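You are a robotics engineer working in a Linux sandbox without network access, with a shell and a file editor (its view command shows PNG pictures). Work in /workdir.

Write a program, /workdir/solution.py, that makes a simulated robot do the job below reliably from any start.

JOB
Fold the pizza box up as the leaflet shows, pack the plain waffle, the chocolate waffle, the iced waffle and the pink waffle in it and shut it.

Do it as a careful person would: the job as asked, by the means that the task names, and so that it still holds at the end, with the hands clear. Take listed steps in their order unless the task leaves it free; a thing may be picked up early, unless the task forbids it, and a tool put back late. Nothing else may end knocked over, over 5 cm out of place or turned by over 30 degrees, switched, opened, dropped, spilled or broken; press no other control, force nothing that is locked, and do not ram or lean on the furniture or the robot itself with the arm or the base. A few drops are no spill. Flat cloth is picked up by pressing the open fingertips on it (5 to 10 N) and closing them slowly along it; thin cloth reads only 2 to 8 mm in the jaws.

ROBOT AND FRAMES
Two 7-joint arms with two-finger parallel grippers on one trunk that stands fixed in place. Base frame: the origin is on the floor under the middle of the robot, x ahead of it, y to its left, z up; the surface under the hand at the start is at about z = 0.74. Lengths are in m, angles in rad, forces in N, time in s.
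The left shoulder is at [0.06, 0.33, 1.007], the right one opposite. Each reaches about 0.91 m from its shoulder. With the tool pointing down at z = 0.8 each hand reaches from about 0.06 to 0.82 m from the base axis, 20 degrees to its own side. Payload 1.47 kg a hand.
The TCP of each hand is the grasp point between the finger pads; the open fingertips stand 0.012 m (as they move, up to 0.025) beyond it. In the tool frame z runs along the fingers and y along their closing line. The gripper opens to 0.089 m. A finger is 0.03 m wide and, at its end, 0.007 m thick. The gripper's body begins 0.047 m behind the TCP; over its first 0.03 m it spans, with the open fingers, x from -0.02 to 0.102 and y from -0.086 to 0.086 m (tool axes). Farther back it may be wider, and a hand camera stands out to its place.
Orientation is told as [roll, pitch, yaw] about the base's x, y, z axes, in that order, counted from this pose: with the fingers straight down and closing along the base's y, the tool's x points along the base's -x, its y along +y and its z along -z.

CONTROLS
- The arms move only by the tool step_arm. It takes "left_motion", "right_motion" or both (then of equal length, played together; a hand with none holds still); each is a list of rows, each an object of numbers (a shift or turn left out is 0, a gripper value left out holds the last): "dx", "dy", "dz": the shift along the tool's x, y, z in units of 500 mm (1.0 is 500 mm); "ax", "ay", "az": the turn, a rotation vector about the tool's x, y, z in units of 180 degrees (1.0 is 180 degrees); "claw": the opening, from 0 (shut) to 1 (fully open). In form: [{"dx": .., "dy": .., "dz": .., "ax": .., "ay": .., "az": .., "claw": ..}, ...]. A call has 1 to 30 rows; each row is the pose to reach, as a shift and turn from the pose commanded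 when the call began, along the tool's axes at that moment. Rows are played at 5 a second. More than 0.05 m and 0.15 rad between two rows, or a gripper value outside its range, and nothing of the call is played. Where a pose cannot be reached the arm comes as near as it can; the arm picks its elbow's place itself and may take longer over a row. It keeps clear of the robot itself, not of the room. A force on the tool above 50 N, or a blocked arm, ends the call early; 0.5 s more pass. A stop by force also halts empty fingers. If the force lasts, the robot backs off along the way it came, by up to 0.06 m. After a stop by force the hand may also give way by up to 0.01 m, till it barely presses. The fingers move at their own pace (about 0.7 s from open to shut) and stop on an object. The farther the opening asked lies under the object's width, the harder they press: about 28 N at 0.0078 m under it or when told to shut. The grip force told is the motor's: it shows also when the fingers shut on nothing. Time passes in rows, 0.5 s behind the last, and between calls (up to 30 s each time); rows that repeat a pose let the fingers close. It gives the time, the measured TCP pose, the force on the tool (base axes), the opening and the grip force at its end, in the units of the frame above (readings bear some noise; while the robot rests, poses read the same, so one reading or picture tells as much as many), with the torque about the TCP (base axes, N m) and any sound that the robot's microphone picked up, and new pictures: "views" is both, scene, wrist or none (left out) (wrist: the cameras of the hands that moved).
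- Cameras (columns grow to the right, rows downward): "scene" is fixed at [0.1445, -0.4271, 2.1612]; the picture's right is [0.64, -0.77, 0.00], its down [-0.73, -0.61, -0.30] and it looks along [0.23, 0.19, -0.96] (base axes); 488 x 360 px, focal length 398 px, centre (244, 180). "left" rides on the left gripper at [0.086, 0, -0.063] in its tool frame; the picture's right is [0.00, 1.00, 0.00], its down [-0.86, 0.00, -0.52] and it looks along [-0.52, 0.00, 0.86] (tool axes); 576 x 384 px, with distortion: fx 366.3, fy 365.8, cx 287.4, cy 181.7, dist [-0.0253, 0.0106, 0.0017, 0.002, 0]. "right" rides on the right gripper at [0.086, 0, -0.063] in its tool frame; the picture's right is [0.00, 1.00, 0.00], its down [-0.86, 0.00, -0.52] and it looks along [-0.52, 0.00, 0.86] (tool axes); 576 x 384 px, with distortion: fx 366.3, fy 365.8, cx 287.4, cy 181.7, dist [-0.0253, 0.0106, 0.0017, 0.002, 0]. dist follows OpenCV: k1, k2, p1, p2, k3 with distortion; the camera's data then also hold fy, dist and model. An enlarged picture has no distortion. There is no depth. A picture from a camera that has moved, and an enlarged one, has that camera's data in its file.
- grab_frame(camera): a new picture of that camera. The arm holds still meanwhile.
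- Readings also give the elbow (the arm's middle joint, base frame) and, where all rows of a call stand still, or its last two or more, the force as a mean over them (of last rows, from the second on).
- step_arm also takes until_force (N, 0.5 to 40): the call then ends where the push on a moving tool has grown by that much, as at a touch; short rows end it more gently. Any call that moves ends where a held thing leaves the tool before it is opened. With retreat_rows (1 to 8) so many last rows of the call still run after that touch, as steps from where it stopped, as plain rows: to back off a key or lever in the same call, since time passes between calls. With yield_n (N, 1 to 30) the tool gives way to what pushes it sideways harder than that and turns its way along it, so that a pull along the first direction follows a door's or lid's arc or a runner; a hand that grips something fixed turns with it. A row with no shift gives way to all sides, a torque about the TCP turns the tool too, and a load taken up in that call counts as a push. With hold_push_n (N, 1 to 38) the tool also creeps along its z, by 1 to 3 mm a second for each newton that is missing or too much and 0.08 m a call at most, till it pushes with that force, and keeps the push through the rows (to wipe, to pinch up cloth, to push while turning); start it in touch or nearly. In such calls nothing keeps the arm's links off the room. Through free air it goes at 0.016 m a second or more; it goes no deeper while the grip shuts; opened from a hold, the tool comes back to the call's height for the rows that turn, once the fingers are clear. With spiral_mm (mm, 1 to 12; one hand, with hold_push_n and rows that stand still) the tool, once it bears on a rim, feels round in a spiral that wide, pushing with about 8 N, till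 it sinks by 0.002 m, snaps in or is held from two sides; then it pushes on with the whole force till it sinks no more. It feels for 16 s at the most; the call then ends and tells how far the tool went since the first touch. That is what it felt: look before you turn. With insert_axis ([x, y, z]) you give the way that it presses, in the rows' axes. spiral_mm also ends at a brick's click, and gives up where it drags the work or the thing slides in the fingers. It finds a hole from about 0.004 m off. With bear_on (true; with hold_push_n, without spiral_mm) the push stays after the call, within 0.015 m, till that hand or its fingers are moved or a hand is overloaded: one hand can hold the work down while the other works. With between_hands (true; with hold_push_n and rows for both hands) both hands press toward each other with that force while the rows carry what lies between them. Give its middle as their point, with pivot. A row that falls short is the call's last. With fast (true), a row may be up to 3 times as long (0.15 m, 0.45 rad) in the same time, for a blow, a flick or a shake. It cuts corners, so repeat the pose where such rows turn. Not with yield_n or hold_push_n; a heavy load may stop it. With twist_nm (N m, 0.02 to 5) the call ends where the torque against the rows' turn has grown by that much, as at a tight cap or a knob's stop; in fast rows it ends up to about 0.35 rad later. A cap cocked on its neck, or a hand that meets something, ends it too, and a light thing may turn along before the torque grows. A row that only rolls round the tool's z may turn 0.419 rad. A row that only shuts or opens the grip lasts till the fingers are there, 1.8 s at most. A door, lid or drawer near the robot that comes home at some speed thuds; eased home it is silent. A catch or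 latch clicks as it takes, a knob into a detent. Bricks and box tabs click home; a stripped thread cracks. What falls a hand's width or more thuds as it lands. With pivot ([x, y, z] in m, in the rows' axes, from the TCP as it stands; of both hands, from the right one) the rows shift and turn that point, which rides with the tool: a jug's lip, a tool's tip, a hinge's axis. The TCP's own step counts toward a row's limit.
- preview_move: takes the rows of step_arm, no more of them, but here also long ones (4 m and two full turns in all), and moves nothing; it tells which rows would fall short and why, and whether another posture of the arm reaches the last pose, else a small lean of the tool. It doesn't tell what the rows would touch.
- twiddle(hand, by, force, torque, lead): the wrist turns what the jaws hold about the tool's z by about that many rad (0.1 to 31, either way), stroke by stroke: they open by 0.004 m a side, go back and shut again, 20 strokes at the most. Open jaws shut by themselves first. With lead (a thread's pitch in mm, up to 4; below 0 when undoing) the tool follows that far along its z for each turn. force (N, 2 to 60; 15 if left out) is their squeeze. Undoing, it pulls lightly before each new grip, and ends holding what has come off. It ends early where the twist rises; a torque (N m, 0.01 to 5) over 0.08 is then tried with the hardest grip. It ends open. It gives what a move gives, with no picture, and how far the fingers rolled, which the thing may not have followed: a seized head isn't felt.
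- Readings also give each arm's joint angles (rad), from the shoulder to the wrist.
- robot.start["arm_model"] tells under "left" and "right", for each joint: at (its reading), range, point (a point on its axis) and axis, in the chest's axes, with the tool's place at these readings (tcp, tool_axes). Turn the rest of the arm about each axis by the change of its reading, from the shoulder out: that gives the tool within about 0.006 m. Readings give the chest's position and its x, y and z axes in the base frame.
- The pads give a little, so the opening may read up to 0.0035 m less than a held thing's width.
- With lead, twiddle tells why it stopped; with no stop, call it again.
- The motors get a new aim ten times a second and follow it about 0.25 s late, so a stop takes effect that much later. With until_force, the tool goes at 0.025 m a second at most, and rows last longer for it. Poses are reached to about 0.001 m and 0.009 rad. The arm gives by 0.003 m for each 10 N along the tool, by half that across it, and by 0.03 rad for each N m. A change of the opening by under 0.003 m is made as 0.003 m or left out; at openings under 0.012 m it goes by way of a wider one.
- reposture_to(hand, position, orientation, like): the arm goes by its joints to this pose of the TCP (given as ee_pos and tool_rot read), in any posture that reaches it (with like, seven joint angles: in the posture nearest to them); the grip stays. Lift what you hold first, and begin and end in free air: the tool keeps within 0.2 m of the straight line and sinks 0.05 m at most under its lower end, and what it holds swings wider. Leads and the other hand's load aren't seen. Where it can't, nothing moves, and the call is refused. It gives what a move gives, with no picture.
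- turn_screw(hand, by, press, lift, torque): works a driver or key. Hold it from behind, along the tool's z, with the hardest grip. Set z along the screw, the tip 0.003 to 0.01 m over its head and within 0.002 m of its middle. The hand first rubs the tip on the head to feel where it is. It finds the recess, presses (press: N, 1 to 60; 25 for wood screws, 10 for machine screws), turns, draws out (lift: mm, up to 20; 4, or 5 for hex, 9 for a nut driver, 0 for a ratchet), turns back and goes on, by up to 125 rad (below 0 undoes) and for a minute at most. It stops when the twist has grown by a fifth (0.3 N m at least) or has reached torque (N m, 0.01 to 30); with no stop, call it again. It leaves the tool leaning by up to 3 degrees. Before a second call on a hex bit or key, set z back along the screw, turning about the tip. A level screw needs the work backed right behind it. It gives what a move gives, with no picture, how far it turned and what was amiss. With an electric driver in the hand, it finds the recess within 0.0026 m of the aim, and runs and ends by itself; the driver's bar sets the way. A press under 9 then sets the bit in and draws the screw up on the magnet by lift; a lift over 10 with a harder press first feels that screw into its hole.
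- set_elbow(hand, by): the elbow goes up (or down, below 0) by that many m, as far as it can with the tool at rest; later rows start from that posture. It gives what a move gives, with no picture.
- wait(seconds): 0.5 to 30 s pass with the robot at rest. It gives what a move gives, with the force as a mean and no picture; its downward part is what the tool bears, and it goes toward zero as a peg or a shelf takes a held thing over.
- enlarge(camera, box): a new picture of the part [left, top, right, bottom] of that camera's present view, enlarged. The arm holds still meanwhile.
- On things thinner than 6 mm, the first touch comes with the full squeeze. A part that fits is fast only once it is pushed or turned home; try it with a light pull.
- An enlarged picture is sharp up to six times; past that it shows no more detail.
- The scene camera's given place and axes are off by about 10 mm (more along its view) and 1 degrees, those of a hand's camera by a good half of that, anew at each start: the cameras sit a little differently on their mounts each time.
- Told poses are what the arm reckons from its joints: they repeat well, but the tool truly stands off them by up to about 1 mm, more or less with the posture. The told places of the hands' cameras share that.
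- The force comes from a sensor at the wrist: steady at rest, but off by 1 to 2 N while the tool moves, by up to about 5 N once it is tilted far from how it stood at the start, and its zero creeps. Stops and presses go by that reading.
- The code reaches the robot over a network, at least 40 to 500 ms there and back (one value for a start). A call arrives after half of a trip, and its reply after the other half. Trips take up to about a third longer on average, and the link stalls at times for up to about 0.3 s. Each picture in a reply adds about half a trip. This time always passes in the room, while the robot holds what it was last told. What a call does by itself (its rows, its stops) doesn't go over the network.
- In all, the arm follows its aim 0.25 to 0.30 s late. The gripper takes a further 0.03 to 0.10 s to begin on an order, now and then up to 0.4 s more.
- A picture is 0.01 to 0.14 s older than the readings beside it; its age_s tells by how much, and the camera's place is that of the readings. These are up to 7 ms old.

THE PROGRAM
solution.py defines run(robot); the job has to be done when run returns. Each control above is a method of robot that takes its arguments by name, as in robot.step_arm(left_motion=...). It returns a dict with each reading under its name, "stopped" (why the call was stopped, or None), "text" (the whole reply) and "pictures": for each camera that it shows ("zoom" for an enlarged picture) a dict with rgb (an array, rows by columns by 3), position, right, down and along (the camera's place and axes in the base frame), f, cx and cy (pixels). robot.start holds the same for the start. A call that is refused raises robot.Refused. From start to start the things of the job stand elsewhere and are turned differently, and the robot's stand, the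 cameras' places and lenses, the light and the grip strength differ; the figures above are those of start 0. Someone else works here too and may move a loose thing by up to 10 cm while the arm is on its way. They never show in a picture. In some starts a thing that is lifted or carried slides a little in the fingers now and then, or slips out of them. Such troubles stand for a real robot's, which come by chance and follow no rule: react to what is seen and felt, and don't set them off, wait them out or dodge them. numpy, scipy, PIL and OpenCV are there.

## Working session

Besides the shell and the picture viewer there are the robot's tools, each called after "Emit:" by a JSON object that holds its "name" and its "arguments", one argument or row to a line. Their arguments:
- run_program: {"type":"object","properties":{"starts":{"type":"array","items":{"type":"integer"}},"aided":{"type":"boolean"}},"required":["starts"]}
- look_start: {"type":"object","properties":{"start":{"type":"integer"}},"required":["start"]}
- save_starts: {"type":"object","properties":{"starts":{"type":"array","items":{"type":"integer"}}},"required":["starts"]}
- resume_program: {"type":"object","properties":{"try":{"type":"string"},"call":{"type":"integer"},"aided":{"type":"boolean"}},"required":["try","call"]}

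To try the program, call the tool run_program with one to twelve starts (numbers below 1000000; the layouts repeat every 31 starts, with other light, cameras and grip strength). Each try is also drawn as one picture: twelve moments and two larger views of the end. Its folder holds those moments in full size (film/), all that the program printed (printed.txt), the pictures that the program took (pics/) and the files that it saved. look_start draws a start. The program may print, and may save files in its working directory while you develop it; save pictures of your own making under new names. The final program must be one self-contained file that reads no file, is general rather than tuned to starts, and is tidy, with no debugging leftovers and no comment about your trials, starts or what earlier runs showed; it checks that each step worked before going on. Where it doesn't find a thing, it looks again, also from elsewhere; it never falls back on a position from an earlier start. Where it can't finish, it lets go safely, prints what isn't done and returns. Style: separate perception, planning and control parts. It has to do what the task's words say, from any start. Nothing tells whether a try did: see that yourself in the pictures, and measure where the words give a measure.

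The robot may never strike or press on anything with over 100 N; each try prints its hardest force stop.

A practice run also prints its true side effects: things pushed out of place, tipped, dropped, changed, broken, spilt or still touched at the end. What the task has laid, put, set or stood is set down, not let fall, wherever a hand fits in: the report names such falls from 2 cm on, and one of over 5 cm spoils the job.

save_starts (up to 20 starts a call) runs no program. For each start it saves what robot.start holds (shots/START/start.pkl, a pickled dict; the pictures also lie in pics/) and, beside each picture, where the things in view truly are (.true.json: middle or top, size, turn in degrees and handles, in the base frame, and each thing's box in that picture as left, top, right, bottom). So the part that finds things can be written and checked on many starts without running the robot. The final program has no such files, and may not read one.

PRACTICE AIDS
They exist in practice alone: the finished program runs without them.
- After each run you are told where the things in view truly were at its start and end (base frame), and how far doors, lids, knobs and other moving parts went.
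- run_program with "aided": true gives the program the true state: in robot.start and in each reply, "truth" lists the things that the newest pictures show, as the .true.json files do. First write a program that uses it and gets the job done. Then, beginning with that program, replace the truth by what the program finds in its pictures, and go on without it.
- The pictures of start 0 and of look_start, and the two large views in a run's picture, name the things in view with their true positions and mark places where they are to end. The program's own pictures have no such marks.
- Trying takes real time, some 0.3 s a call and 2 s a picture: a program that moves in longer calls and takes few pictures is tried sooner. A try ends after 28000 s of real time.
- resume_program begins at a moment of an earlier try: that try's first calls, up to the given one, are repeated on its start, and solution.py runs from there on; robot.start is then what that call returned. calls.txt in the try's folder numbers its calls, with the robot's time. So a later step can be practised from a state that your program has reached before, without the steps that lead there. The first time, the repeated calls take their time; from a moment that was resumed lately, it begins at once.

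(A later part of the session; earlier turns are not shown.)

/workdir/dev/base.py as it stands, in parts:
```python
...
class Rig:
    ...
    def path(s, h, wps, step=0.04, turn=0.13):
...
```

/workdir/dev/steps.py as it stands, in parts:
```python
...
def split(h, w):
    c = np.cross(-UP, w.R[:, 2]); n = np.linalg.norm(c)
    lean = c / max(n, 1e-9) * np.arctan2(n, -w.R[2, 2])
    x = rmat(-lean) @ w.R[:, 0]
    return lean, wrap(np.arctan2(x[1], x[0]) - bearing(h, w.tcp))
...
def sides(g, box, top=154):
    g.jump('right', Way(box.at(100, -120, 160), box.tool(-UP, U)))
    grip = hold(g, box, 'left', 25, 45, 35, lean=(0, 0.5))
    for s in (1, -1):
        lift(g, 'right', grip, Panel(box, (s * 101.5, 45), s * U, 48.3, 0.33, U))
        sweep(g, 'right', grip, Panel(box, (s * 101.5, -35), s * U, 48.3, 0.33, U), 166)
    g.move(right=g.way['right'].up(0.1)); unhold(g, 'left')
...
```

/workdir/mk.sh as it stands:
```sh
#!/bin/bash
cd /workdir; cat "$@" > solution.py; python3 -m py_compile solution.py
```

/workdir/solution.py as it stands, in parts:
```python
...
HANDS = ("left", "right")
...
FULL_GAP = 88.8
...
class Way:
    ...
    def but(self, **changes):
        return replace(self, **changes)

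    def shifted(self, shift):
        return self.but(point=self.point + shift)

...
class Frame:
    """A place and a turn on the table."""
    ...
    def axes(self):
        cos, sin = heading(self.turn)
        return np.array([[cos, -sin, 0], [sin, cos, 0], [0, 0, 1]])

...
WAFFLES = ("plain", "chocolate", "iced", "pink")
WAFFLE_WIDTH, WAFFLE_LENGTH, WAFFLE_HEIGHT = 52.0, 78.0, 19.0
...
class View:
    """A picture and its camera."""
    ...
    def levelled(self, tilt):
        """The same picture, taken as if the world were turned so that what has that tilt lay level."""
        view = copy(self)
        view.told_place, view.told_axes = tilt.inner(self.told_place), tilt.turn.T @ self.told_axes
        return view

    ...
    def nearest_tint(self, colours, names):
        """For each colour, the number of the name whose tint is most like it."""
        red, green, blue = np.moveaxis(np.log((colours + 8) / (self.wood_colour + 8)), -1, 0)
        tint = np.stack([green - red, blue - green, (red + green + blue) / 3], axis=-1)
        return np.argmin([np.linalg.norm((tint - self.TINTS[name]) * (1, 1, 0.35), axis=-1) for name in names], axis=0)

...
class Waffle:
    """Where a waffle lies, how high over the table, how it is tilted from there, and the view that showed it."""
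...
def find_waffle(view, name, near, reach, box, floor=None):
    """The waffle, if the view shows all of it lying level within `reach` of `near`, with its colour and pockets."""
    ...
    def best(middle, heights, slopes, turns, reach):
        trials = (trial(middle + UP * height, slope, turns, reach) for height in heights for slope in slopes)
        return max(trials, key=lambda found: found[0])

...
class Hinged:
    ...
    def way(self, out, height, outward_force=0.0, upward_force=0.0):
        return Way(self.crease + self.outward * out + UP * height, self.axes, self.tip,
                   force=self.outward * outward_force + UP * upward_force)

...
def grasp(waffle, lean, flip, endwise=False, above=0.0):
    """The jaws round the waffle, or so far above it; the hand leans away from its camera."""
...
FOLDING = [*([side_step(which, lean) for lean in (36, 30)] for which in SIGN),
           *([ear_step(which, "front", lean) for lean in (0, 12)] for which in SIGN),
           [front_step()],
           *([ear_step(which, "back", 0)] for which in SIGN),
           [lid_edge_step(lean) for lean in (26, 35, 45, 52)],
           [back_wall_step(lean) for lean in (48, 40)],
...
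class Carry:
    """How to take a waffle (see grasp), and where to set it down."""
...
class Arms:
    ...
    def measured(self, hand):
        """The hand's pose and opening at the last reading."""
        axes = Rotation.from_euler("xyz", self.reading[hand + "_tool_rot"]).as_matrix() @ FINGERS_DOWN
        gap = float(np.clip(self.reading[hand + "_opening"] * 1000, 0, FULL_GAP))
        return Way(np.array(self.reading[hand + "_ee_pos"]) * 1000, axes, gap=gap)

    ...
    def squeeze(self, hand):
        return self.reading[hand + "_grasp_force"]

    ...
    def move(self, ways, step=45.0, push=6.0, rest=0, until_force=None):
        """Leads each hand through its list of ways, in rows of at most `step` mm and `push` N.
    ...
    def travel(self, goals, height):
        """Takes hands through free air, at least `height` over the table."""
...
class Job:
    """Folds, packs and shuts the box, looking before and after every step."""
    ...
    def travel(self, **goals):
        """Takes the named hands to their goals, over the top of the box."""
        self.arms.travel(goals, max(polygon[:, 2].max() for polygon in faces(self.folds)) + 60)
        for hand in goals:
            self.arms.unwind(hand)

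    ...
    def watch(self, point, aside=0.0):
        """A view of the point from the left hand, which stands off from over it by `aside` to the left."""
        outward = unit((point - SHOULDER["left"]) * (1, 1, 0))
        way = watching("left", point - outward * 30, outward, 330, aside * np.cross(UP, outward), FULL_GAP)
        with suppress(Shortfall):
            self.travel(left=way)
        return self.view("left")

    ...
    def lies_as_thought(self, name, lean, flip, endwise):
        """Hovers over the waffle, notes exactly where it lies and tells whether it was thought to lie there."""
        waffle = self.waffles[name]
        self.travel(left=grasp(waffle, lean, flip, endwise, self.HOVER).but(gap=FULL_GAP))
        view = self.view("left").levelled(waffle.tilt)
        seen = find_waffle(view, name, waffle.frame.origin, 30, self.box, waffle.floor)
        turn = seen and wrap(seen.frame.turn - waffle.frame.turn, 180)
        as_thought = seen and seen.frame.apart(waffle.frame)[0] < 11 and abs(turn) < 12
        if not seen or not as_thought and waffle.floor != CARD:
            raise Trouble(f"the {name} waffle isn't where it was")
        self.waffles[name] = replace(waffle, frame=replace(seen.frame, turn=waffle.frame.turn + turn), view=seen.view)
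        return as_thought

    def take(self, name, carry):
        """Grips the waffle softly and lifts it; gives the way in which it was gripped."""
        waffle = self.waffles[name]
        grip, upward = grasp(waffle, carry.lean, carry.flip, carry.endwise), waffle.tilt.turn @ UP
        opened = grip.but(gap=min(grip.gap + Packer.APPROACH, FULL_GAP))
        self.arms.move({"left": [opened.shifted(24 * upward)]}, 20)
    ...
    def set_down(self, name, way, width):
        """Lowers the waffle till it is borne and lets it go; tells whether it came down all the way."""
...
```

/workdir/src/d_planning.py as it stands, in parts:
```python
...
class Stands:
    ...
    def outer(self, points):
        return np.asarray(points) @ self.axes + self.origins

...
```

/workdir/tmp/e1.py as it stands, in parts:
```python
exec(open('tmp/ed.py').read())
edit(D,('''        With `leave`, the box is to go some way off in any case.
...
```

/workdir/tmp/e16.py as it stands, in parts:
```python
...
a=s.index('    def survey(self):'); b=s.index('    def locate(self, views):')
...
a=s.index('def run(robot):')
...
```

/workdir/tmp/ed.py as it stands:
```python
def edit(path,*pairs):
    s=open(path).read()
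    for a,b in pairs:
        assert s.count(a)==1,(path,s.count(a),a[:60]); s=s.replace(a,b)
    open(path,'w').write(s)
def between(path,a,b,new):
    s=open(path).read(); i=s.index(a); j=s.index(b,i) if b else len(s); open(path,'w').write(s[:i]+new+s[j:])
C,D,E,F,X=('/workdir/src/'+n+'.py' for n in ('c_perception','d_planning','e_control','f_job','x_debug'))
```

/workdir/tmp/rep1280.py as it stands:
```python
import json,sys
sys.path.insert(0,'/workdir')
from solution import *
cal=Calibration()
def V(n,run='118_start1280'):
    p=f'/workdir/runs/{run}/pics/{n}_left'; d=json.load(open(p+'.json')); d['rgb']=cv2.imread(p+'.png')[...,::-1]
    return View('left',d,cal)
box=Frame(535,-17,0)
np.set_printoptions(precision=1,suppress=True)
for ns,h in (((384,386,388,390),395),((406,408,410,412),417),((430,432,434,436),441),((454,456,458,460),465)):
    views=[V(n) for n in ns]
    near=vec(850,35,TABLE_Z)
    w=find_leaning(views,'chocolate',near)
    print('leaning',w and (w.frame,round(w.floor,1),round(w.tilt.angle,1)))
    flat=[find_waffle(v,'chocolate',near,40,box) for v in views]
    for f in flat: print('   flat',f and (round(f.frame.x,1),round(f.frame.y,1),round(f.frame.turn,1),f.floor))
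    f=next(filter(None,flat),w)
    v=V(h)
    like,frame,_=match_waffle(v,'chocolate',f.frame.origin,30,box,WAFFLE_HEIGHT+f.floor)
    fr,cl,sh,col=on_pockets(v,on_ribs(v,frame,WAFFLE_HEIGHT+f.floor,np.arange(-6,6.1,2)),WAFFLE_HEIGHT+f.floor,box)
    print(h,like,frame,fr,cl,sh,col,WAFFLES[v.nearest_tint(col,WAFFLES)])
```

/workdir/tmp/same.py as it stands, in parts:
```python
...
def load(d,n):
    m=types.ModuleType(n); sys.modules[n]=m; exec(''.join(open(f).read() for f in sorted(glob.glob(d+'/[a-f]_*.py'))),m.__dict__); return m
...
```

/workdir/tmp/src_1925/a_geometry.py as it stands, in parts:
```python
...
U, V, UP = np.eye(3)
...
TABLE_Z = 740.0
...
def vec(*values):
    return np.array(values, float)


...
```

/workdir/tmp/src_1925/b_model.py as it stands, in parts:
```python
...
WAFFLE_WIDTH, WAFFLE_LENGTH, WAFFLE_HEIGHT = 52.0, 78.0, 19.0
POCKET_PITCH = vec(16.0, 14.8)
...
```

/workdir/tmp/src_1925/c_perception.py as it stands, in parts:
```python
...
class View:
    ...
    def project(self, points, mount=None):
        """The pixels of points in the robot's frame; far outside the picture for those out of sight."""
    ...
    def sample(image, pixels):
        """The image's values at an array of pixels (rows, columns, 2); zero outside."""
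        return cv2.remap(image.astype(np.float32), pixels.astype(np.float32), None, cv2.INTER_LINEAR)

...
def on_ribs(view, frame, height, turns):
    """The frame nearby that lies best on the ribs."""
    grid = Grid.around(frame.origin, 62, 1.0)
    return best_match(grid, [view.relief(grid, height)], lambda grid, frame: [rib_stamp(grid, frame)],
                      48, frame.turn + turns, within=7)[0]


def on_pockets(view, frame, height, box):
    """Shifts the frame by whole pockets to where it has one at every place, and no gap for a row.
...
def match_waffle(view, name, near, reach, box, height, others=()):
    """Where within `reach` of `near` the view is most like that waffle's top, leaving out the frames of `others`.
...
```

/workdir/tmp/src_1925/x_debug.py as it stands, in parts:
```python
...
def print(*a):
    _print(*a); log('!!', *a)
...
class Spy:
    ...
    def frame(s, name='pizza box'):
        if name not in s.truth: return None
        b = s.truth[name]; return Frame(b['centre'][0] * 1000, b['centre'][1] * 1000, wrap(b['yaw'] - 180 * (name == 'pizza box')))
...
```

```bash
cd /workdir && cmp solution.py tmp/final_118.py && echo "solution = final_118" && ls -la tmp/reg.pkl tmp/reg2.pkl && cat > tmp/reg_eval.py <<'EOF'
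import sys,pickle
sys.path.insert(0,'/workdir')
from solution import *
phases = np.moveaxis(np.mgrid[-20:20, -36:36] + 0.5, 0, 2) / 8
def means(values): return values.reshape(5, 8, 9, 8, -1).mean(axis=(1, 3))
def judge(c,w,scale):
    colours=c['colours'].astype('f4')
    depths = means(np.log(colours.mean(axis=2, keepdims=True) + 8) * (w*np.cos(4*np.pi*phases)-np.cos(2 * np.pi * phases)))
    shown = means(c['shown'])
    ribs = np.where(shown > 0.7, np.clip(depths / scale, 0, 1), 0.6)
    crosswise, clearness = ribs[..., 0], ribs.min(axis=2)
    def fit(window):
        return clearness[window].mean() + crosswise[window].mean(axis=0).min() + 0.25 * clearness[window].mean(axis=1).min()
    W=sorted((np.s_[u:u + 3, v:v + 5] for u in range(3) for v in range(5)), key=fit, reverse=True); best=W[0]
    colour = means(colours)[best][:, 1:4].mean(axis=(0, 1))
    v=View.__new__(View); v.wood_colour=c['wood']
    rest=shown[best].mean()>=0.85 and WAFFLES[v.nearest_tint(colour,WAFFLES)]==c['name']
    return dict(ok=bool(rest and clearness[best].mean()>=0.38),rest=rest,shift=(best[0].start-1,best[1].start-2),clear=clearness[best].mean(),lead=fit(best)-fit(W[1]))
R=pickle.load(open('/workdir/tmp/reg.pkl','rb'))+pickle.load(open('/workdir/tmp/reg2.pkl','rb'))
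old=[judge(c,0,0.06) for c in R]
if __name__=='__main__':
  print(len(R),'old found',sum(o['ok'] for o in old))
  for w,scale in ((0,0.06),(0.5,0.06),(0.5,0.08),(1,0.08),(1,0.1),(1.5,0.12)):
    new=[judge(c,w,scale) for c in R]
    both=[(o,n) for o,n in zip(old,new) if o['ok'] and n['ok']]
    print(w,scale,'gained',sum(n['ok'] and not o['ok'] for o,n in zip(old,new)),'lost',sum(o['ok'] and not n['ok'] for o,n in zip(old,new)),'other place',sum(o['shift']!=n['shift'] for o,n in both),
      'clear pct',np.percentile([n['clear'] for o,n in both],(0,1,5,50)).round(2),'lead pct',np.percentile([n['lead'] for o,n in both],(0,1,5,50)).round(2))
EOF
python3 tmp/reg_eval.py
```

```text
solution = final_118
-rw-r--r-- 1 agent agent 16455194 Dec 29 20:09 tmp/reg.pkl
-rw-r--r-- 1 agent agent 44735819 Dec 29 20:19 tmp/reg2.pkl
2994 old found 1345
0 0.06 gained 0 lost 0 other place 0 clear pct [0.38 0.41 0.52 0.99] lead pct [0.   0.02 0.06 0.52]
0.5 0.06 gained 27 lost 13 other place 37 clear pct [0.38 0.4  0.52 1.  ] lead pct [0.   0.01 0.06 0.52]
0.5 0.08 gained 11 lost 40 other place 34 clear pct [0.38 0.4  0.51 0.97] lead pct [0.   0.01 0.07 0.52]
1 0.08 gained 25 lost 61 other place 53 clear pct [0.39 0.4  0.52 0.97] lead pct [0.   0.01 0.05 0.51]
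1 0.1 gained 19 lost 85 other place 49 clear pct [0.38 0.42 0.5  0.93] lead pct [0.   0.01 0.06 0.5 ]
1.5 0.12 gained 24 lost 122 other place 70 clear pct [0.38 0.4  0.46 0.9 ] lead pct [0.   0.01 0.06 0.48]
```

```bash
cd /workdir && python3 - <<'EOF'
exec(open('tmp/ed.py').read())
edit(F,('''        """Hovers over the waffle, notes exactly where it lies and tells whether it was thought to lie there."""
        waffle = self.waffles[name]
        self.travel(left=grasp(waffle, lean, flip, endwise, self.HOVER).but(gap=FULL_GAP))
        view = self.view("left").levelled(waffle.tilt)
        seen = find_waffle(view, name, waffle.frame.origin, 30, self.box, waffle.floor)
''','''        """Hovers over the waffle, notes exactly where it lies and tells whether it was thought to lie there.

        A leaning hand has it at the picture's edge, so a waffle that isn't seen is looked for from farther back.
        """
        def look():
            view = self.view("left").levelled(waffle.tilt)
            return find_waffle(view, name, waffle.frame.origin, 30, self.box, waffle.floor)

        waffle = self.waffles[name]
        hover = grasp(waffle, lean, flip, endwise, self.HOVER).but(gap=FULL_GAP)
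        self.travel(left=hover)
        seen = look()
        if not seen:
            self.arms.move({"left": [hover.shifted(-40 * hover.axes[:, 2])]})
            seen = look()
            self.arms.move({"left": [hover]})
'''))
EOF
./mk.sh src/[a-f]_*.py; diff tmp/final_118.py solution.py; awk 'length>120' solution.py | wc -l; python3 -m py_compile solution.py && cp solution.py tmp/final_119.py
```

```text
2048c2048,2055
<         """Hovers over the waffle, notes exactly where it lies and tells whether it was thought to lie there."""
---
>         """Hovers over the waffle, notes exactly where it lies and tells whether it was thought to lie there.
> 
>         A leaning hand has it at the picture's edge, so a waffle that isn't seen is looked for from farther back.
>         """
>         def look():
>             view = self.view("left").levelled(waffle.tilt)
>             return find_waffle(view, name, waffle.frame.origin, 30, self.box, waffle.floor)
> 
2050,2052c2057,2063
<         self.travel(left=grasp(waffle, lean, flip, endwise, self.HOVER).but(gap=FULL_GAP))
<         view = self.view("left").levelled(waffle.tilt)
<         seen = find_waffle(view, name, waffle.frame.origin, 30, self.box, waffle.floor)
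---
>         hover = grasp(waffle, lean, flip, endwise, self.HOVER).but(gap=FULL_GAP)
>         self.travel(left=hover)
>         seen = look()
>         if not seen:
>             self.arms.move({"left": [hover.shifted(-40 * hover.axes[:, 2])]})
>             seen = look()
>             self.arms.move({"left": [hover]})
0
```

Emit:
{"name": "run_program", "arguments": {
  "starts": [1280]
}}

```text
start 1280: the program ran to its end; ended at 1027 s after 472 calls; force stops 0; side effects: none; picture: runs/119_start1280/film.png
truly, at the start (base frame, m): pizza box middle [0.61, -0.249, 0.741], turned -175.0 degrees; plain waffle middle [0.855, 0.036, 0.757], turned -14.0 degrees; pizza box inside top [0.61, -0.251, 0.743], turned -175.0 degrees; chocolate waffle middle [0.771, 0.062, 0.757], turned -19.0 degrees; iced waffle middle [0.892, 0.156, 0.757], turned -21.0 degrees; pink waffle middle [0.808, 0.182, 0.757], turned -15.0 degrees; pizza box right front ear middle [0.473, -0.128, 0.741], turned to -0.0 degrees (shut 90.0, open 0.0); pizza box right side middle [0.484, -0.26, 0.741], turned to 0.0 degrees (shut 90.0, open 0.0); pizza box front wall middle [0.598, -0.119, 0.741], turned to -0.0 degrees (shut 90.0, open 0.0); pizza box wall top middle [0.596, -0.092, 0.741], turned to 0.0 degrees (shut 90.0, open 0.0); pizza box inner wall middle [0.594, -0.065, 0.741], turned to 0.0 degrees (shut 90.0, open 0.0); pizza box right back ear middle [0.496, -0.39, 0.741], turned to 0.0 degrees (shut 90.0, open 0.0); pizza box back wall middle [0.621, -0.38, 0.741], turned to -0.0 degrees (shut 90.0, open 0.0)
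truly, at the end (base frame, m): pizza box middle [0.534, -0.014, 0.741], turned -179.0 degrees; pizza box inside top [0.534, -0.016, 0.743], turned -179.0 degrees
truly, parts that move: pizza box right front ear turns from 90 (shut) to 0 (open) degrees: -0 at the start, -78.6 to 162.8 on the way, 89.6 at the end; pizza box right side turns from 90 (shut) to 0 (open) degrees: 0 at the start, 0 to 161.1 on the way, 90 at the end; pizza box front wall turns from 90 (shut) to 0 (open) degrees: -0 at the start, -0 to 90.9 on the way, 89.4 at the end; pizza box wall top turns from 90 (shut) to 0 (open) degrees: 0 at the start, 0 to 96.6 on the way, 91.6 at the end; pizza box inner wall turns from 90 (shut) to 0 (open) degrees: 0 at the start, 0 to 108.1 on the way, 87.6 at the end; pizza box right back ear turns from 90 (shut) to 0 (open) degrees: 0 at the start, -78.6 to 169.2 on the way, 89.4 at the end; pizza box back wall turns from 90 (shut) to 0 (open) degrees: -0 at the start, -0 to 90.5 on the way, 87.4 at the end; pizza box right lid wing turns from 90 (shut) to 0 (open) degrees: 0 at the start, 0 to 172 on the way, 96.8 at the end
trying again: the pink waffle isn't held by its middle
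done: the box is folded, packed and shut
```

```bash
cd /workdir && cat tmp/final_119.py - > solution.py <<'EOF'

import pickle
def run(robot):
    class R:
        Refused=robot.Refused
        start={**pickle.load(open('/workdir/shots/0/start.pkl','rb')),'pictures':{}}
        def __getattr__(s,n): return getattr(robot,n)
    job=Job(R()); a=job.arms; a.reading=robot.start
    a.way={h:a.measured(h) for h in HANDS}; a.sent={h:(w.tcp,w.axes) for h,w in a.way.items()}
    job.box=Frame(535,-17,0)
    for forms in FOLDING: job.folds.update(forms[0].result)
    global find_waffle
    inner=find_waffle
    def find_waffle(*k):
        w=inner(*k); print('  look', w and (round(w.frame.x),round(w.frame.y),round(w.frame.turn))); return w
    for dx,dy in ((0,0),(2,1),(-2,2),(3,-2),(1,1)):
        w=Waffle(Frame(847+dx,58+dy,341),8.0); job.waffles['chocolate']=w
        flip=max((1,-1),key=lambda f:grasp(w,45,f,True).axes[0,2])
        try: print(job.lies_as_thought('chocolate',45,flip,True))
        except Trouble as t: print('trouble',t)
EOF
python3 -m py_compile solution.py
```

```text
(no output)
```

Emit:
{"name": "resume_program", "arguments": {
  "try": "118_start1280",
  "call": 395
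}}

```text
start 1280: the program ran to its end; ended at 976 s after 22 calls; force stops 0; side effects: none; picture: runs/120_start1280/film.png
truly, at the start (base frame, m): pizza box middle [0.61, -0.249, 0.741], turned -175.0 degrees; plain waffle middle [0.855, 0.036, 0.757], turned -14.0 degrees; pizza box inside top [0.61, -0.251, 0.743], turned -175.0 degrees; chocolate waffle middle [0.771, 0.062, 0.757], turned -19.0 degrees; iced waffle middle [0.892, 0.156, 0.757], turned -21.0 degrees; pink waffle middle [0.808, 0.182, 0.757], turned -15.0 degrees; pizza box right front ear middle [0.473, -0.128, 0.741], turned to -0.0 degrees (shut 90.0, open 0.0); pizza box right side middle [0.484, -0.26, 0.741], turned to 0.0 degrees (shut 90.0, open 0.0); pizza box front wall middle [0.598, -0.119, 0.741], turned to -0.0 degrees (shut 90.0, open 0.0); pizza box wall top middle [0.596, -0.092, 0.741], turned to 0.0 degrees (shut 90.0, open 0.0); pizza box inner wall middle [0.594, -0.065, 0.741], turned to 0.0 degrees (shut 90.0, open 0.0); pizza box right back ear middle [0.496, -0.39, 0.741], turned to 0.0 degrees (shut 90.0, open 0.0); pizza box back wall middle [0.621, -0.38, 0.741], turned to -0.0 degrees (shut 90.0, open 0.0)
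truly, at the end (base frame, m): pizza box middle [0.535, -0.022, 0.741], turned -180.0 degrees; plain waffle middle [0.576, 0.013, 0.752], turned -90.0 degrees; pizza box inside top [0.535, -0.024, 0.743], turned -180.0 degrees; chocolate waffle middle [0.845, 0.053, 0.757], turned -19.0 degrees; iced waffle middle [0.892, 0.156, 0.757], turned -21.0 degrees; pink waffle middle [0.808, 0.182, 0.757], turned -15.0 degrees; waffle board middle [0.831, 0.109, 0.744], turned -17.0 degrees; pizza box right lid wing middle [0.442, -0.257, 0.828], turned to 96.4 degrees (shut 90.0, open 0.0); pizza box lid middle [0.537, -0.262, 0.81], turned to -1.1 degrees (shut 90.0, open 0.0); pizza box left side middle [0.637, -0.021, 0.766], turned to 89.8 degrees (shut 90.0, open 0.0); pizza box lid flap middle [0.537, -0.357, 0.874], turned to 47.8 degrees (shut 90.0, open 0.0); pizza box left front ear middle [0.607, 0.082, 0.766], turned to 89.6 degrees (shut 90.0, open 0.0); pizza box left lid wing middle [0.631, -0.256, 0.828], turned to 99.0 degrees (shut 90.0, open 0.0); pizza box right back ear middle [0.461, -0.126, 0.765], turned to 88.1 degrees (shut 90.0, open 0.0); pizza box back wall middle [0.536, -0.15, 0.753], turned to 27.8 degrees (shut 90.0, open 0.0); pizza box left back ear middle [0.61, -0.126, 0.766], turned to 87.9 degrees (shut 90.0, open 0.0)
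truly, parts that move: pizza box right front ear turns from 90 (shut) to 0 (open) degrees: -0 at the start, -78.9 to 162.5 on the way, 89.6 at the end; pizza box right side turns from 90 (shut) to 0 (open) degrees: 0 at the start, 0 to 161.3 on the way, 90.3 at the end; pizza box front wall turns from 90 (shut) to 0 (open) degrees: -0 at the start, -0 to 91 on the way, 89.4 at the end; pizza box wall top turns from 90 (shut) to 0 (open) degrees: 0 at the start, 0 to 96.6 on the way, 90.8 at the end; pizza box inner wall turns from 90 (shut) to 0 (open) degrees: 0 at the start, 0 to 108.1 on the way, 88.4 at the end; pizza box right back ear turns from 90 (shut) to 0 (open) degrees: 0 at the start, -78.9 to 170 on the way, 88.1 at the end; pizza box back wall turns from 90 (shut) to 0 (open) degrees: -0 at the start, -0 to 90.5 on the way, 27.8 at the end; pizza box right lid wing turns from 90 (shut) to 0 (open) degrees: 0 at the start, 0 to 172 on the way, 96.4 at the end
  look None
  look None
trouble the chocolate waffle isn't where it was
  look None
  look None
trouble the chocolate waffle isn't where it was
  look (825, 64, 341)
trouble the chocolate waffle isn't where it was
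  look None
  look None
trouble the chocolate waffle isn't where it was
  look None
  look None
trouble the chocolate waffle isn't where it was
```

```bash
cd /workdir && cp tmp/final_119.py solution.py; cat runs/120_*/printed.txt
```

```text
  look None
  look None
trouble the chocolate waffle isn't where it was
  look None
  look None
trouble the chocolate waffle isn't where it was
  look (825, 64, 341)
trouble the chocolate waffle isn't where it was
  look None
  look None
trouble the chocolate waffle isn't where it was
  look None
  look None
trouble the chocolate waffle isn't where it was
```

```bash
cd /workdir && ls runs/120_start1280/pics/*.png | xargs -n1 basename | sort -n | tail -12 | tr '\n' ' '; cat > tmp/rep1280c.py <<'EOF'
exec(open('tmp/rep1280.py').read().split('for ns,h')[0])
import glob,os
np.set_printoptions(precision=2,suppress=True,linewidth=200)
T=[];F=[]
ns=sorted(os.path.basename(p).split('_')[0] for p in glob.glob('runs/120_start1280/pics/*_left.png'))[-9:]
for n in ns[:5]:
    v=V(n,'120_start1280'); near=vec(846,57,TABLE_Z); h=WAFFLE_HEIGHT+8
    like,frame,_=match_waffle(v,'chocolate',near,30,box,h)
    fr=on_ribs(v,frame,h,np.arange(-6,6.1,2))
    phases = np.moveaxis(np.mgrid[-20:20, -36:36] + 0.5, 0, 2) / 8
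    points = fr.outer(phases * POCKET_PITCH @ np.eye(2, 3) + UP * h)
    colours = v.sample(cv2.GaussianBlur(v.rgb, (0, 0), 0.8), v.project(points))
    m=lambda x:x.reshape(5, 8, 9, 8, -1).mean(axis=(1, 3))
    d=m(-np.log(colours.mean(axis=2, keepdims=True) + 8) * np.cos(2 * np.pi * phases))
    res=on_pockets(v,fr,h,box)
    print(n,'match',round(frame.x),round(frame.y),'ribs',round(fr.x),round(fr.y),'pockets',round(res[0].x),round(res[0].y),np.array(res[1:3]))
    if len(T)<2: print(np.hstack([d[:,1:8,0],d[:,1:8,1]])/0.06)
    T.append(cv2.resize(np.clip(colours*1.8,0,255).astype('u1')[...,::-1],None,fx=5,fy=5)); F.append(cv2.resize(v.rgb.astype('u1')[...,::-1],(360,240)))
cv2.imwrite('tmp/a.png',np.vstack([np.hstack(F),np.hstack(T)]))
EOF
python3 tmp/rep1280c.py
```

```text
449_left.png 451_left.png 454_left.png 456_left.png 459_left.png 461_left.png 463_left.png 466_left.png 468_left.png 449 match 844 57 ribs 844 58 pockets 829 63 [0.73 0.79]
[[ 0.74  2.77  3.12  3.14  3.7   4.94  4.74 -0.33  0.24 -0.03 -0.    0.16  0.01 -0.01]
 [-0.02  1.93  1.78  1.48  0.96  1.26  0.    0.46  1.5   1.77  2.19  4.64  1.91  0.75]
 [ 0.05  1.59  0.68  0.28  0.09  0.95  0.02  1.19  1.17  1.19  1.38  4.01  1.69  0.39]
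 [ 0.08  0.52 -0.49 -0.77 -0.64  1.24  0.03  0.77  0.48  1.04  1.09  3.43  1.86  0.11]
 [-0.47 -0.1   0.24  0.36  0.91  2.37  0.01 -0.09  0.15  0.02  0.03  0.7   0.03 -0.14]]
451 match 846 57 ribs 846 58 pockets 831 63 [0.28 1.  ]
[[-0.13  0.46  0.52  0.29  0.41  1.58 -0.04 -0.15  0.14  0.09 -0.03  0.38  0.11  0.08]
 [ 0.1   0.69  0.73  0.54  0.11  1.14  0.15  0.87  0.43  0.25  0.72  2.99  1.76  0.06]
 [ 0.02 -0.05  0.01  0.1  -0.29  1.07 -0.01  1.33  0.38  0.58  1.08  3.    1.73 -0.1 ]
 [ 0.16 -0.09  0.01  0.18 -0.24  1.22  0.03  0.79  0.65  0.74  1.13  2.93  1.53 -0.16]
 [-0.32 -0.89 -0.77 -0.55  0.18  1.37  0.03 -0.1   0.07 -0.   -0.03  0.37 -0.04 -0.11]]
454 match 844 57 ribs 844 58 pockets 829 63 [0.75 0.78]
456 match 844 57 ribs 850 56 pockets 850 56 [0.25 1.  ]
459 match 844 57 ribs 845 57 pockets 830 62 [0.72 0.88]
```

View /workdir/tmp/a.png

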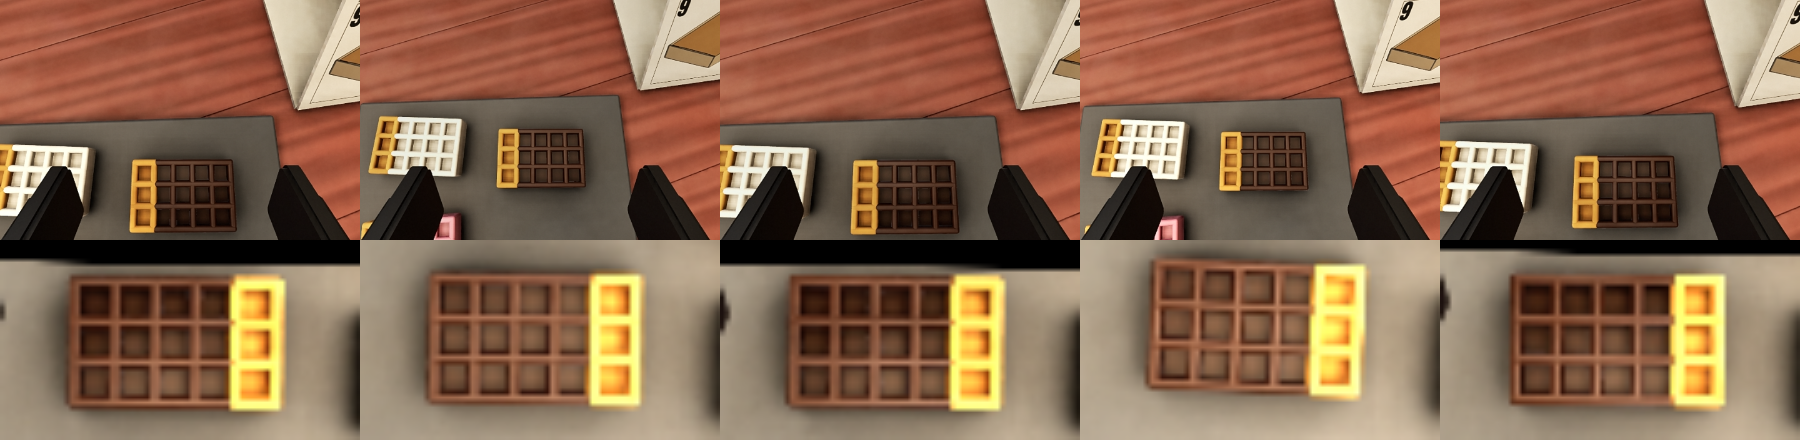

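```bash
cd /workdir && python3 - <<'EOF'
exec(open('tmp/ed.py').read())
edit(F,('''        A leaning hand has it at the picture's edge, so a waffle that isn't seen is looked for from farther back.
        """
        def look():
            view = self.view("left").levelled(waffle.tilt)
            return find_waffle(view, name, waffle.frame.origin, 30, self.box, waffle.floor)
''','''        A sheen can hide its pockets, so a waffle that isn't seen from there is looked at from other sides.
        """
        def spot(view):
            return find_waffle(view.levelled(waffle.tilt), name, waffle.frame.origin, 30, self.box, waffle.floor)
'''),('''        seen = look()
        if not seen:
            self.arms.move({"left": [hover.shifted(-40 * hover.axes[:, 2])]})
            seen = look()
            self.arms.move({"left": [hover]})
''','''        seen = spot(self.view("left"))
        if not seen:
            seen = spot(self.watch(waffle.frame.origin, 150)) or spot(self.watch(waffle.frame.origin))
            if seen:
                self.travel(left=hover)
'''))
EOF
./mk.sh src/[a-f]_*.py; diff tmp/final_118.py solution.py; awk 'length>120' solution.py | wc -l; python3 -m py_compile solution.py && cp solution.py tmp/final_121.py
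cat tmp/final_121.py - > solution.py <<'EOF'

import pickle
def run(robot):
    class R:
        Refused=robot.Refused
        start={**pickle.load(open('/workdir/shots/0/start.pkl','rb')),'pictures':{}}
        def __getattr__(s,n): return getattr(robot,n)
    job=Job(R()); a=job.arms; a.reading=robot.start
    a.way={h:a.measured(h) for h in HANDS}; a.sent={h:(w.tcp,w.axes) for h,w in a.way.items()}
    job.box=Frame(535,-22,0)
    for forms in FOLDING: job.folds.update(forms[0].result)
    global find_waffle
    inner=find_waffle
    def find_waffle(*k):
        w=inner(*k); print('  look', w and (round(w.frame.x),round(w.frame.y),round(w.frame.turn))); return w
    for dx,dy in ((0,0),(2,1),(3,-2),(1,1)):
        w=Waffle(Frame(847+dx,58+dy,341),8.0); job.waffles['chocolate']=w
        flip=max((1,-1),key=lambda f:grasp(w,45,f,True).axes[0,2])
        try: print(job.lies_as_thought('chocolate',45,flip,True))
        except Trouble as t: print('trouble',t)
    global drift
    d0=drift
    def drift(*k):
        d=d0(*k); print('  drift',d); return d
    try:
        held=job.take('chocolate',Carry(45,flip,True,w)); print('held',a.squeeze('left'))
        print('set down',job.set_down('chocolate',held,WAFFLE_LENGTH))
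    except Trouble as t: print('trouble',t)
EOF
python3 -m py_compile solution.py
```

```text
2048c2048,2054
<         """Hovers over the waffle, notes exactly where it lies and tells whether it was thought to lie there."""
---
>         """Hovers over the waffle, notes exactly where it lies and tells whether it was thought to lie there.
> 
>         A sheen can hide its pockets, so a waffle that isn't seen from there is looked at from other sides.
>         """
>         def spot(view):
>             return find_waffle(view.levelled(waffle.tilt), name, waffle.frame.origin, 30, self.box, waffle.floor)
> 
2050,2052c2056,2062
<         self.travel(left=grasp(waffle, lean, flip, endwise, self.HOVER).but(gap=FULL_GAP))
<         view = self.view("left").levelled(waffle.tilt)
<         seen = find_waffle(view, name, waffle.frame.origin, 30, self.box, waffle.floor)
---
>         hover = grasp(waffle, lean, flip, endwise, self.HOVER).but(gap=FULL_GAP)
>         self.travel(left=hover)
>         seen = spot(self.view("left"))
>         if not seen:
>             seen = spot(self.watch(waffle.frame.origin, 150)) or spot(self.watch(waffle.frame.origin))
>             if seen:
>                 self.travel(left=hover)
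0
```

Emit:
{"name": "resume_program", "arguments": {
  "try": "118_start1280",
  "call": 395
}}

```text
start 1280: the program ran to its end; ended at 1006 s after 28 calls; force stops 0; side effects: none; picture: runs/121_start1280/film.png
truly, at the start (base frame, m): pizza box middle [0.61, -0.249, 0.741], turned -175.0 degrees; plain waffle middle [0.855, 0.036, 0.757], turned -14.0 degrees; pizza box inside top [0.61, -0.251, 0.743], turned -175.0 degrees; chocolate waffle middle [0.771, 0.062, 0.757], turned -19.0 degrees; iced waffle middle [0.892, 0.156, 0.757], turned -21.0 degrees; pink waffle middle [0.808, 0.182, 0.757], turned -15.0 degrees; pizza box right front ear middle [0.473, -0.128, 0.741], turned to -0.0 degrees (shut 90.0, open 0.0); pizza box right side middle [0.484, -0.26, 0.741], turned to 0.0 degrees (shut 90.0, open 0.0); pizza box front wall middle [0.598, -0.119, 0.741], turned to -0.0 degrees (shut 90.0, open 0.0); pizza box wall top middle [0.596, -0.092, 0.741], turned to 0.0 degrees (shut 90.0, open 0.0); pizza box inner wall middle [0.594, -0.065, 0.741], turned to 0.0 degrees (shut 90.0, open 0.0); pizza box right back ear middle [0.496, -0.39, 0.741], turned to 0.0 degrees (shut 90.0, open 0.0); pizza box back wall middle [0.621, -0.38, 0.741], turned to -0.0 degrees (shut 90.0, open 0.0)
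truly, at the end (base frame, m): pizza box middle [0.535, -0.022, 0.741], turned -180.0 degrees; plain waffle middle [0.576, 0.013, 0.752], turned -90.0 degrees; pizza box inside top [0.535, -0.024, 0.743], turned -180.0 degrees; chocolate waffle middle [0.848, 0.056, 0.757], turned -19.0 degrees; iced waffle middle [0.892, 0.156, 0.757], turned -21.0 degrees; pink waffle middle [0.808, 0.182, 0.757], turned -15.0 degrees; waffle board middle [0.831, 0.109, 0.744], turned -17.0 degrees; pizza box right lid wing middle [0.442, -0.257, 0.828], turned to 96.4 degrees (shut 90.0, open 0.0); pizza box lid middle [0.537, -0.262, 0.81], turned to -1.1 degrees (shut 90.0, open 0.0); pizza box left side middle [0.637, -0.021, 0.766], turned to 89.8 degrees (shut 90.0, open 0.0); pizza box lid flap middle [0.537, -0.357, 0.874], turned to 47.8 degrees (shut 90.0, open 0.0); pizza box left front ear middle [0.607, 0.082, 0.766], turned to 89.6 degrees (shut 90.0, open 0.0); pizza box left lid wing middle [0.631, -0.256, 0.828], turned to 99.0 degrees (shut 90.0, open 0.0); pizza box right back ear middle [0.461, -0.126, 0.765], turned to 88.1 degrees (shut 90.0, open 0.0); pizza box back wall middle [0.536, -0.15, 0.753], turned to 27.8 degrees (shut 90.0, open 0.0); pizza box left back ear middle [0.61, -0.126, 0.766], turned to 87.9 degrees (shut 90.0, open 0.0)
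truly, parts that move: pizza box right front ear turns from 90 (shut) to 0 (open) degrees: -0 at the start, -0 to -0 on the way, -0 at the end; pizza box right side turns from 90 (shut) to 0 (open) degrees: 0 at the start, 0 to 90.3 on the way, 90.3 at the end; pizza box front wall turns from 90 (shut) to 0 (open) degrees: -0 at the start, -0 to 89.4 on the way, 89.4 at the end; pizza box wall top turns from 90 (shut) to 0 (open) degrees: 0 at the start, 0 to 90.8 on the way, 90.8 at the end; pizza box inner wall turns from 90 (shut) to 0 (open) degrees: 0 at the start, 0 to 0 on the way, 0 at the end; pizza box right back ear turns from 90 (shut) to 0 (open) degrees: 0 at the start, 0 to 88.1 on the way, 88.1 at the end; pizza box back wall turns from 90 (shut) to 0 (open) degrees: -0 at the start, -0 to 27.8 on the way, 27.8 at the end; pizza box right lid wing turns from 90 (shut) to 0 (open) degrees: 96.4 at the start, 96.4 to 96.4 on the way, 96.4 at the end
  look None
  look (846, 57, 341)
True
  look None
  look (846, 57, 341)
True
  look None
  look (846, 57, 341)
True
  look None
  look (846, 57, 341)
True
  drift 0
held 2.2
set down True
```

```bash
cd /workdir && cp tmp/final_121.py solution.py; cat runs/121_*/printed.txt
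```

```text
  look None
  look (846, 57, 341)
True
  look None
  look (846, 57, 341)
True
  look None
  look (846, 57, 341)
True
  look None
  look (846, 57, 341)
True
  drift 0
held 2.2
set down True
```

```bash
cd /workdir && cmp solution.py tmp/final_121.py && echo ok && tail -18 solution.py && rm -rf tmp/src_2120 && cp -r src tmp/src_2120
```

```text
ok
                + ["the box isn't shut"])


def run(robot):
    """Does the job, or lets go and tells what is left of it."""
    job = Job(robot)
    try:
        job.survey()
        for stage in range(len(FOLDING)):
            job.fold(stage)
            job.stages_done += 1
        job.pack()
        job.shut()
        print("done: the box is folded, packed and shut")
    except (Trouble, robot.Refused) as trouble:
        print(f"giving up, since {trouble}. Not done: {'; '.join(job.undone())}.")
    finally:
        job.let_go()
```

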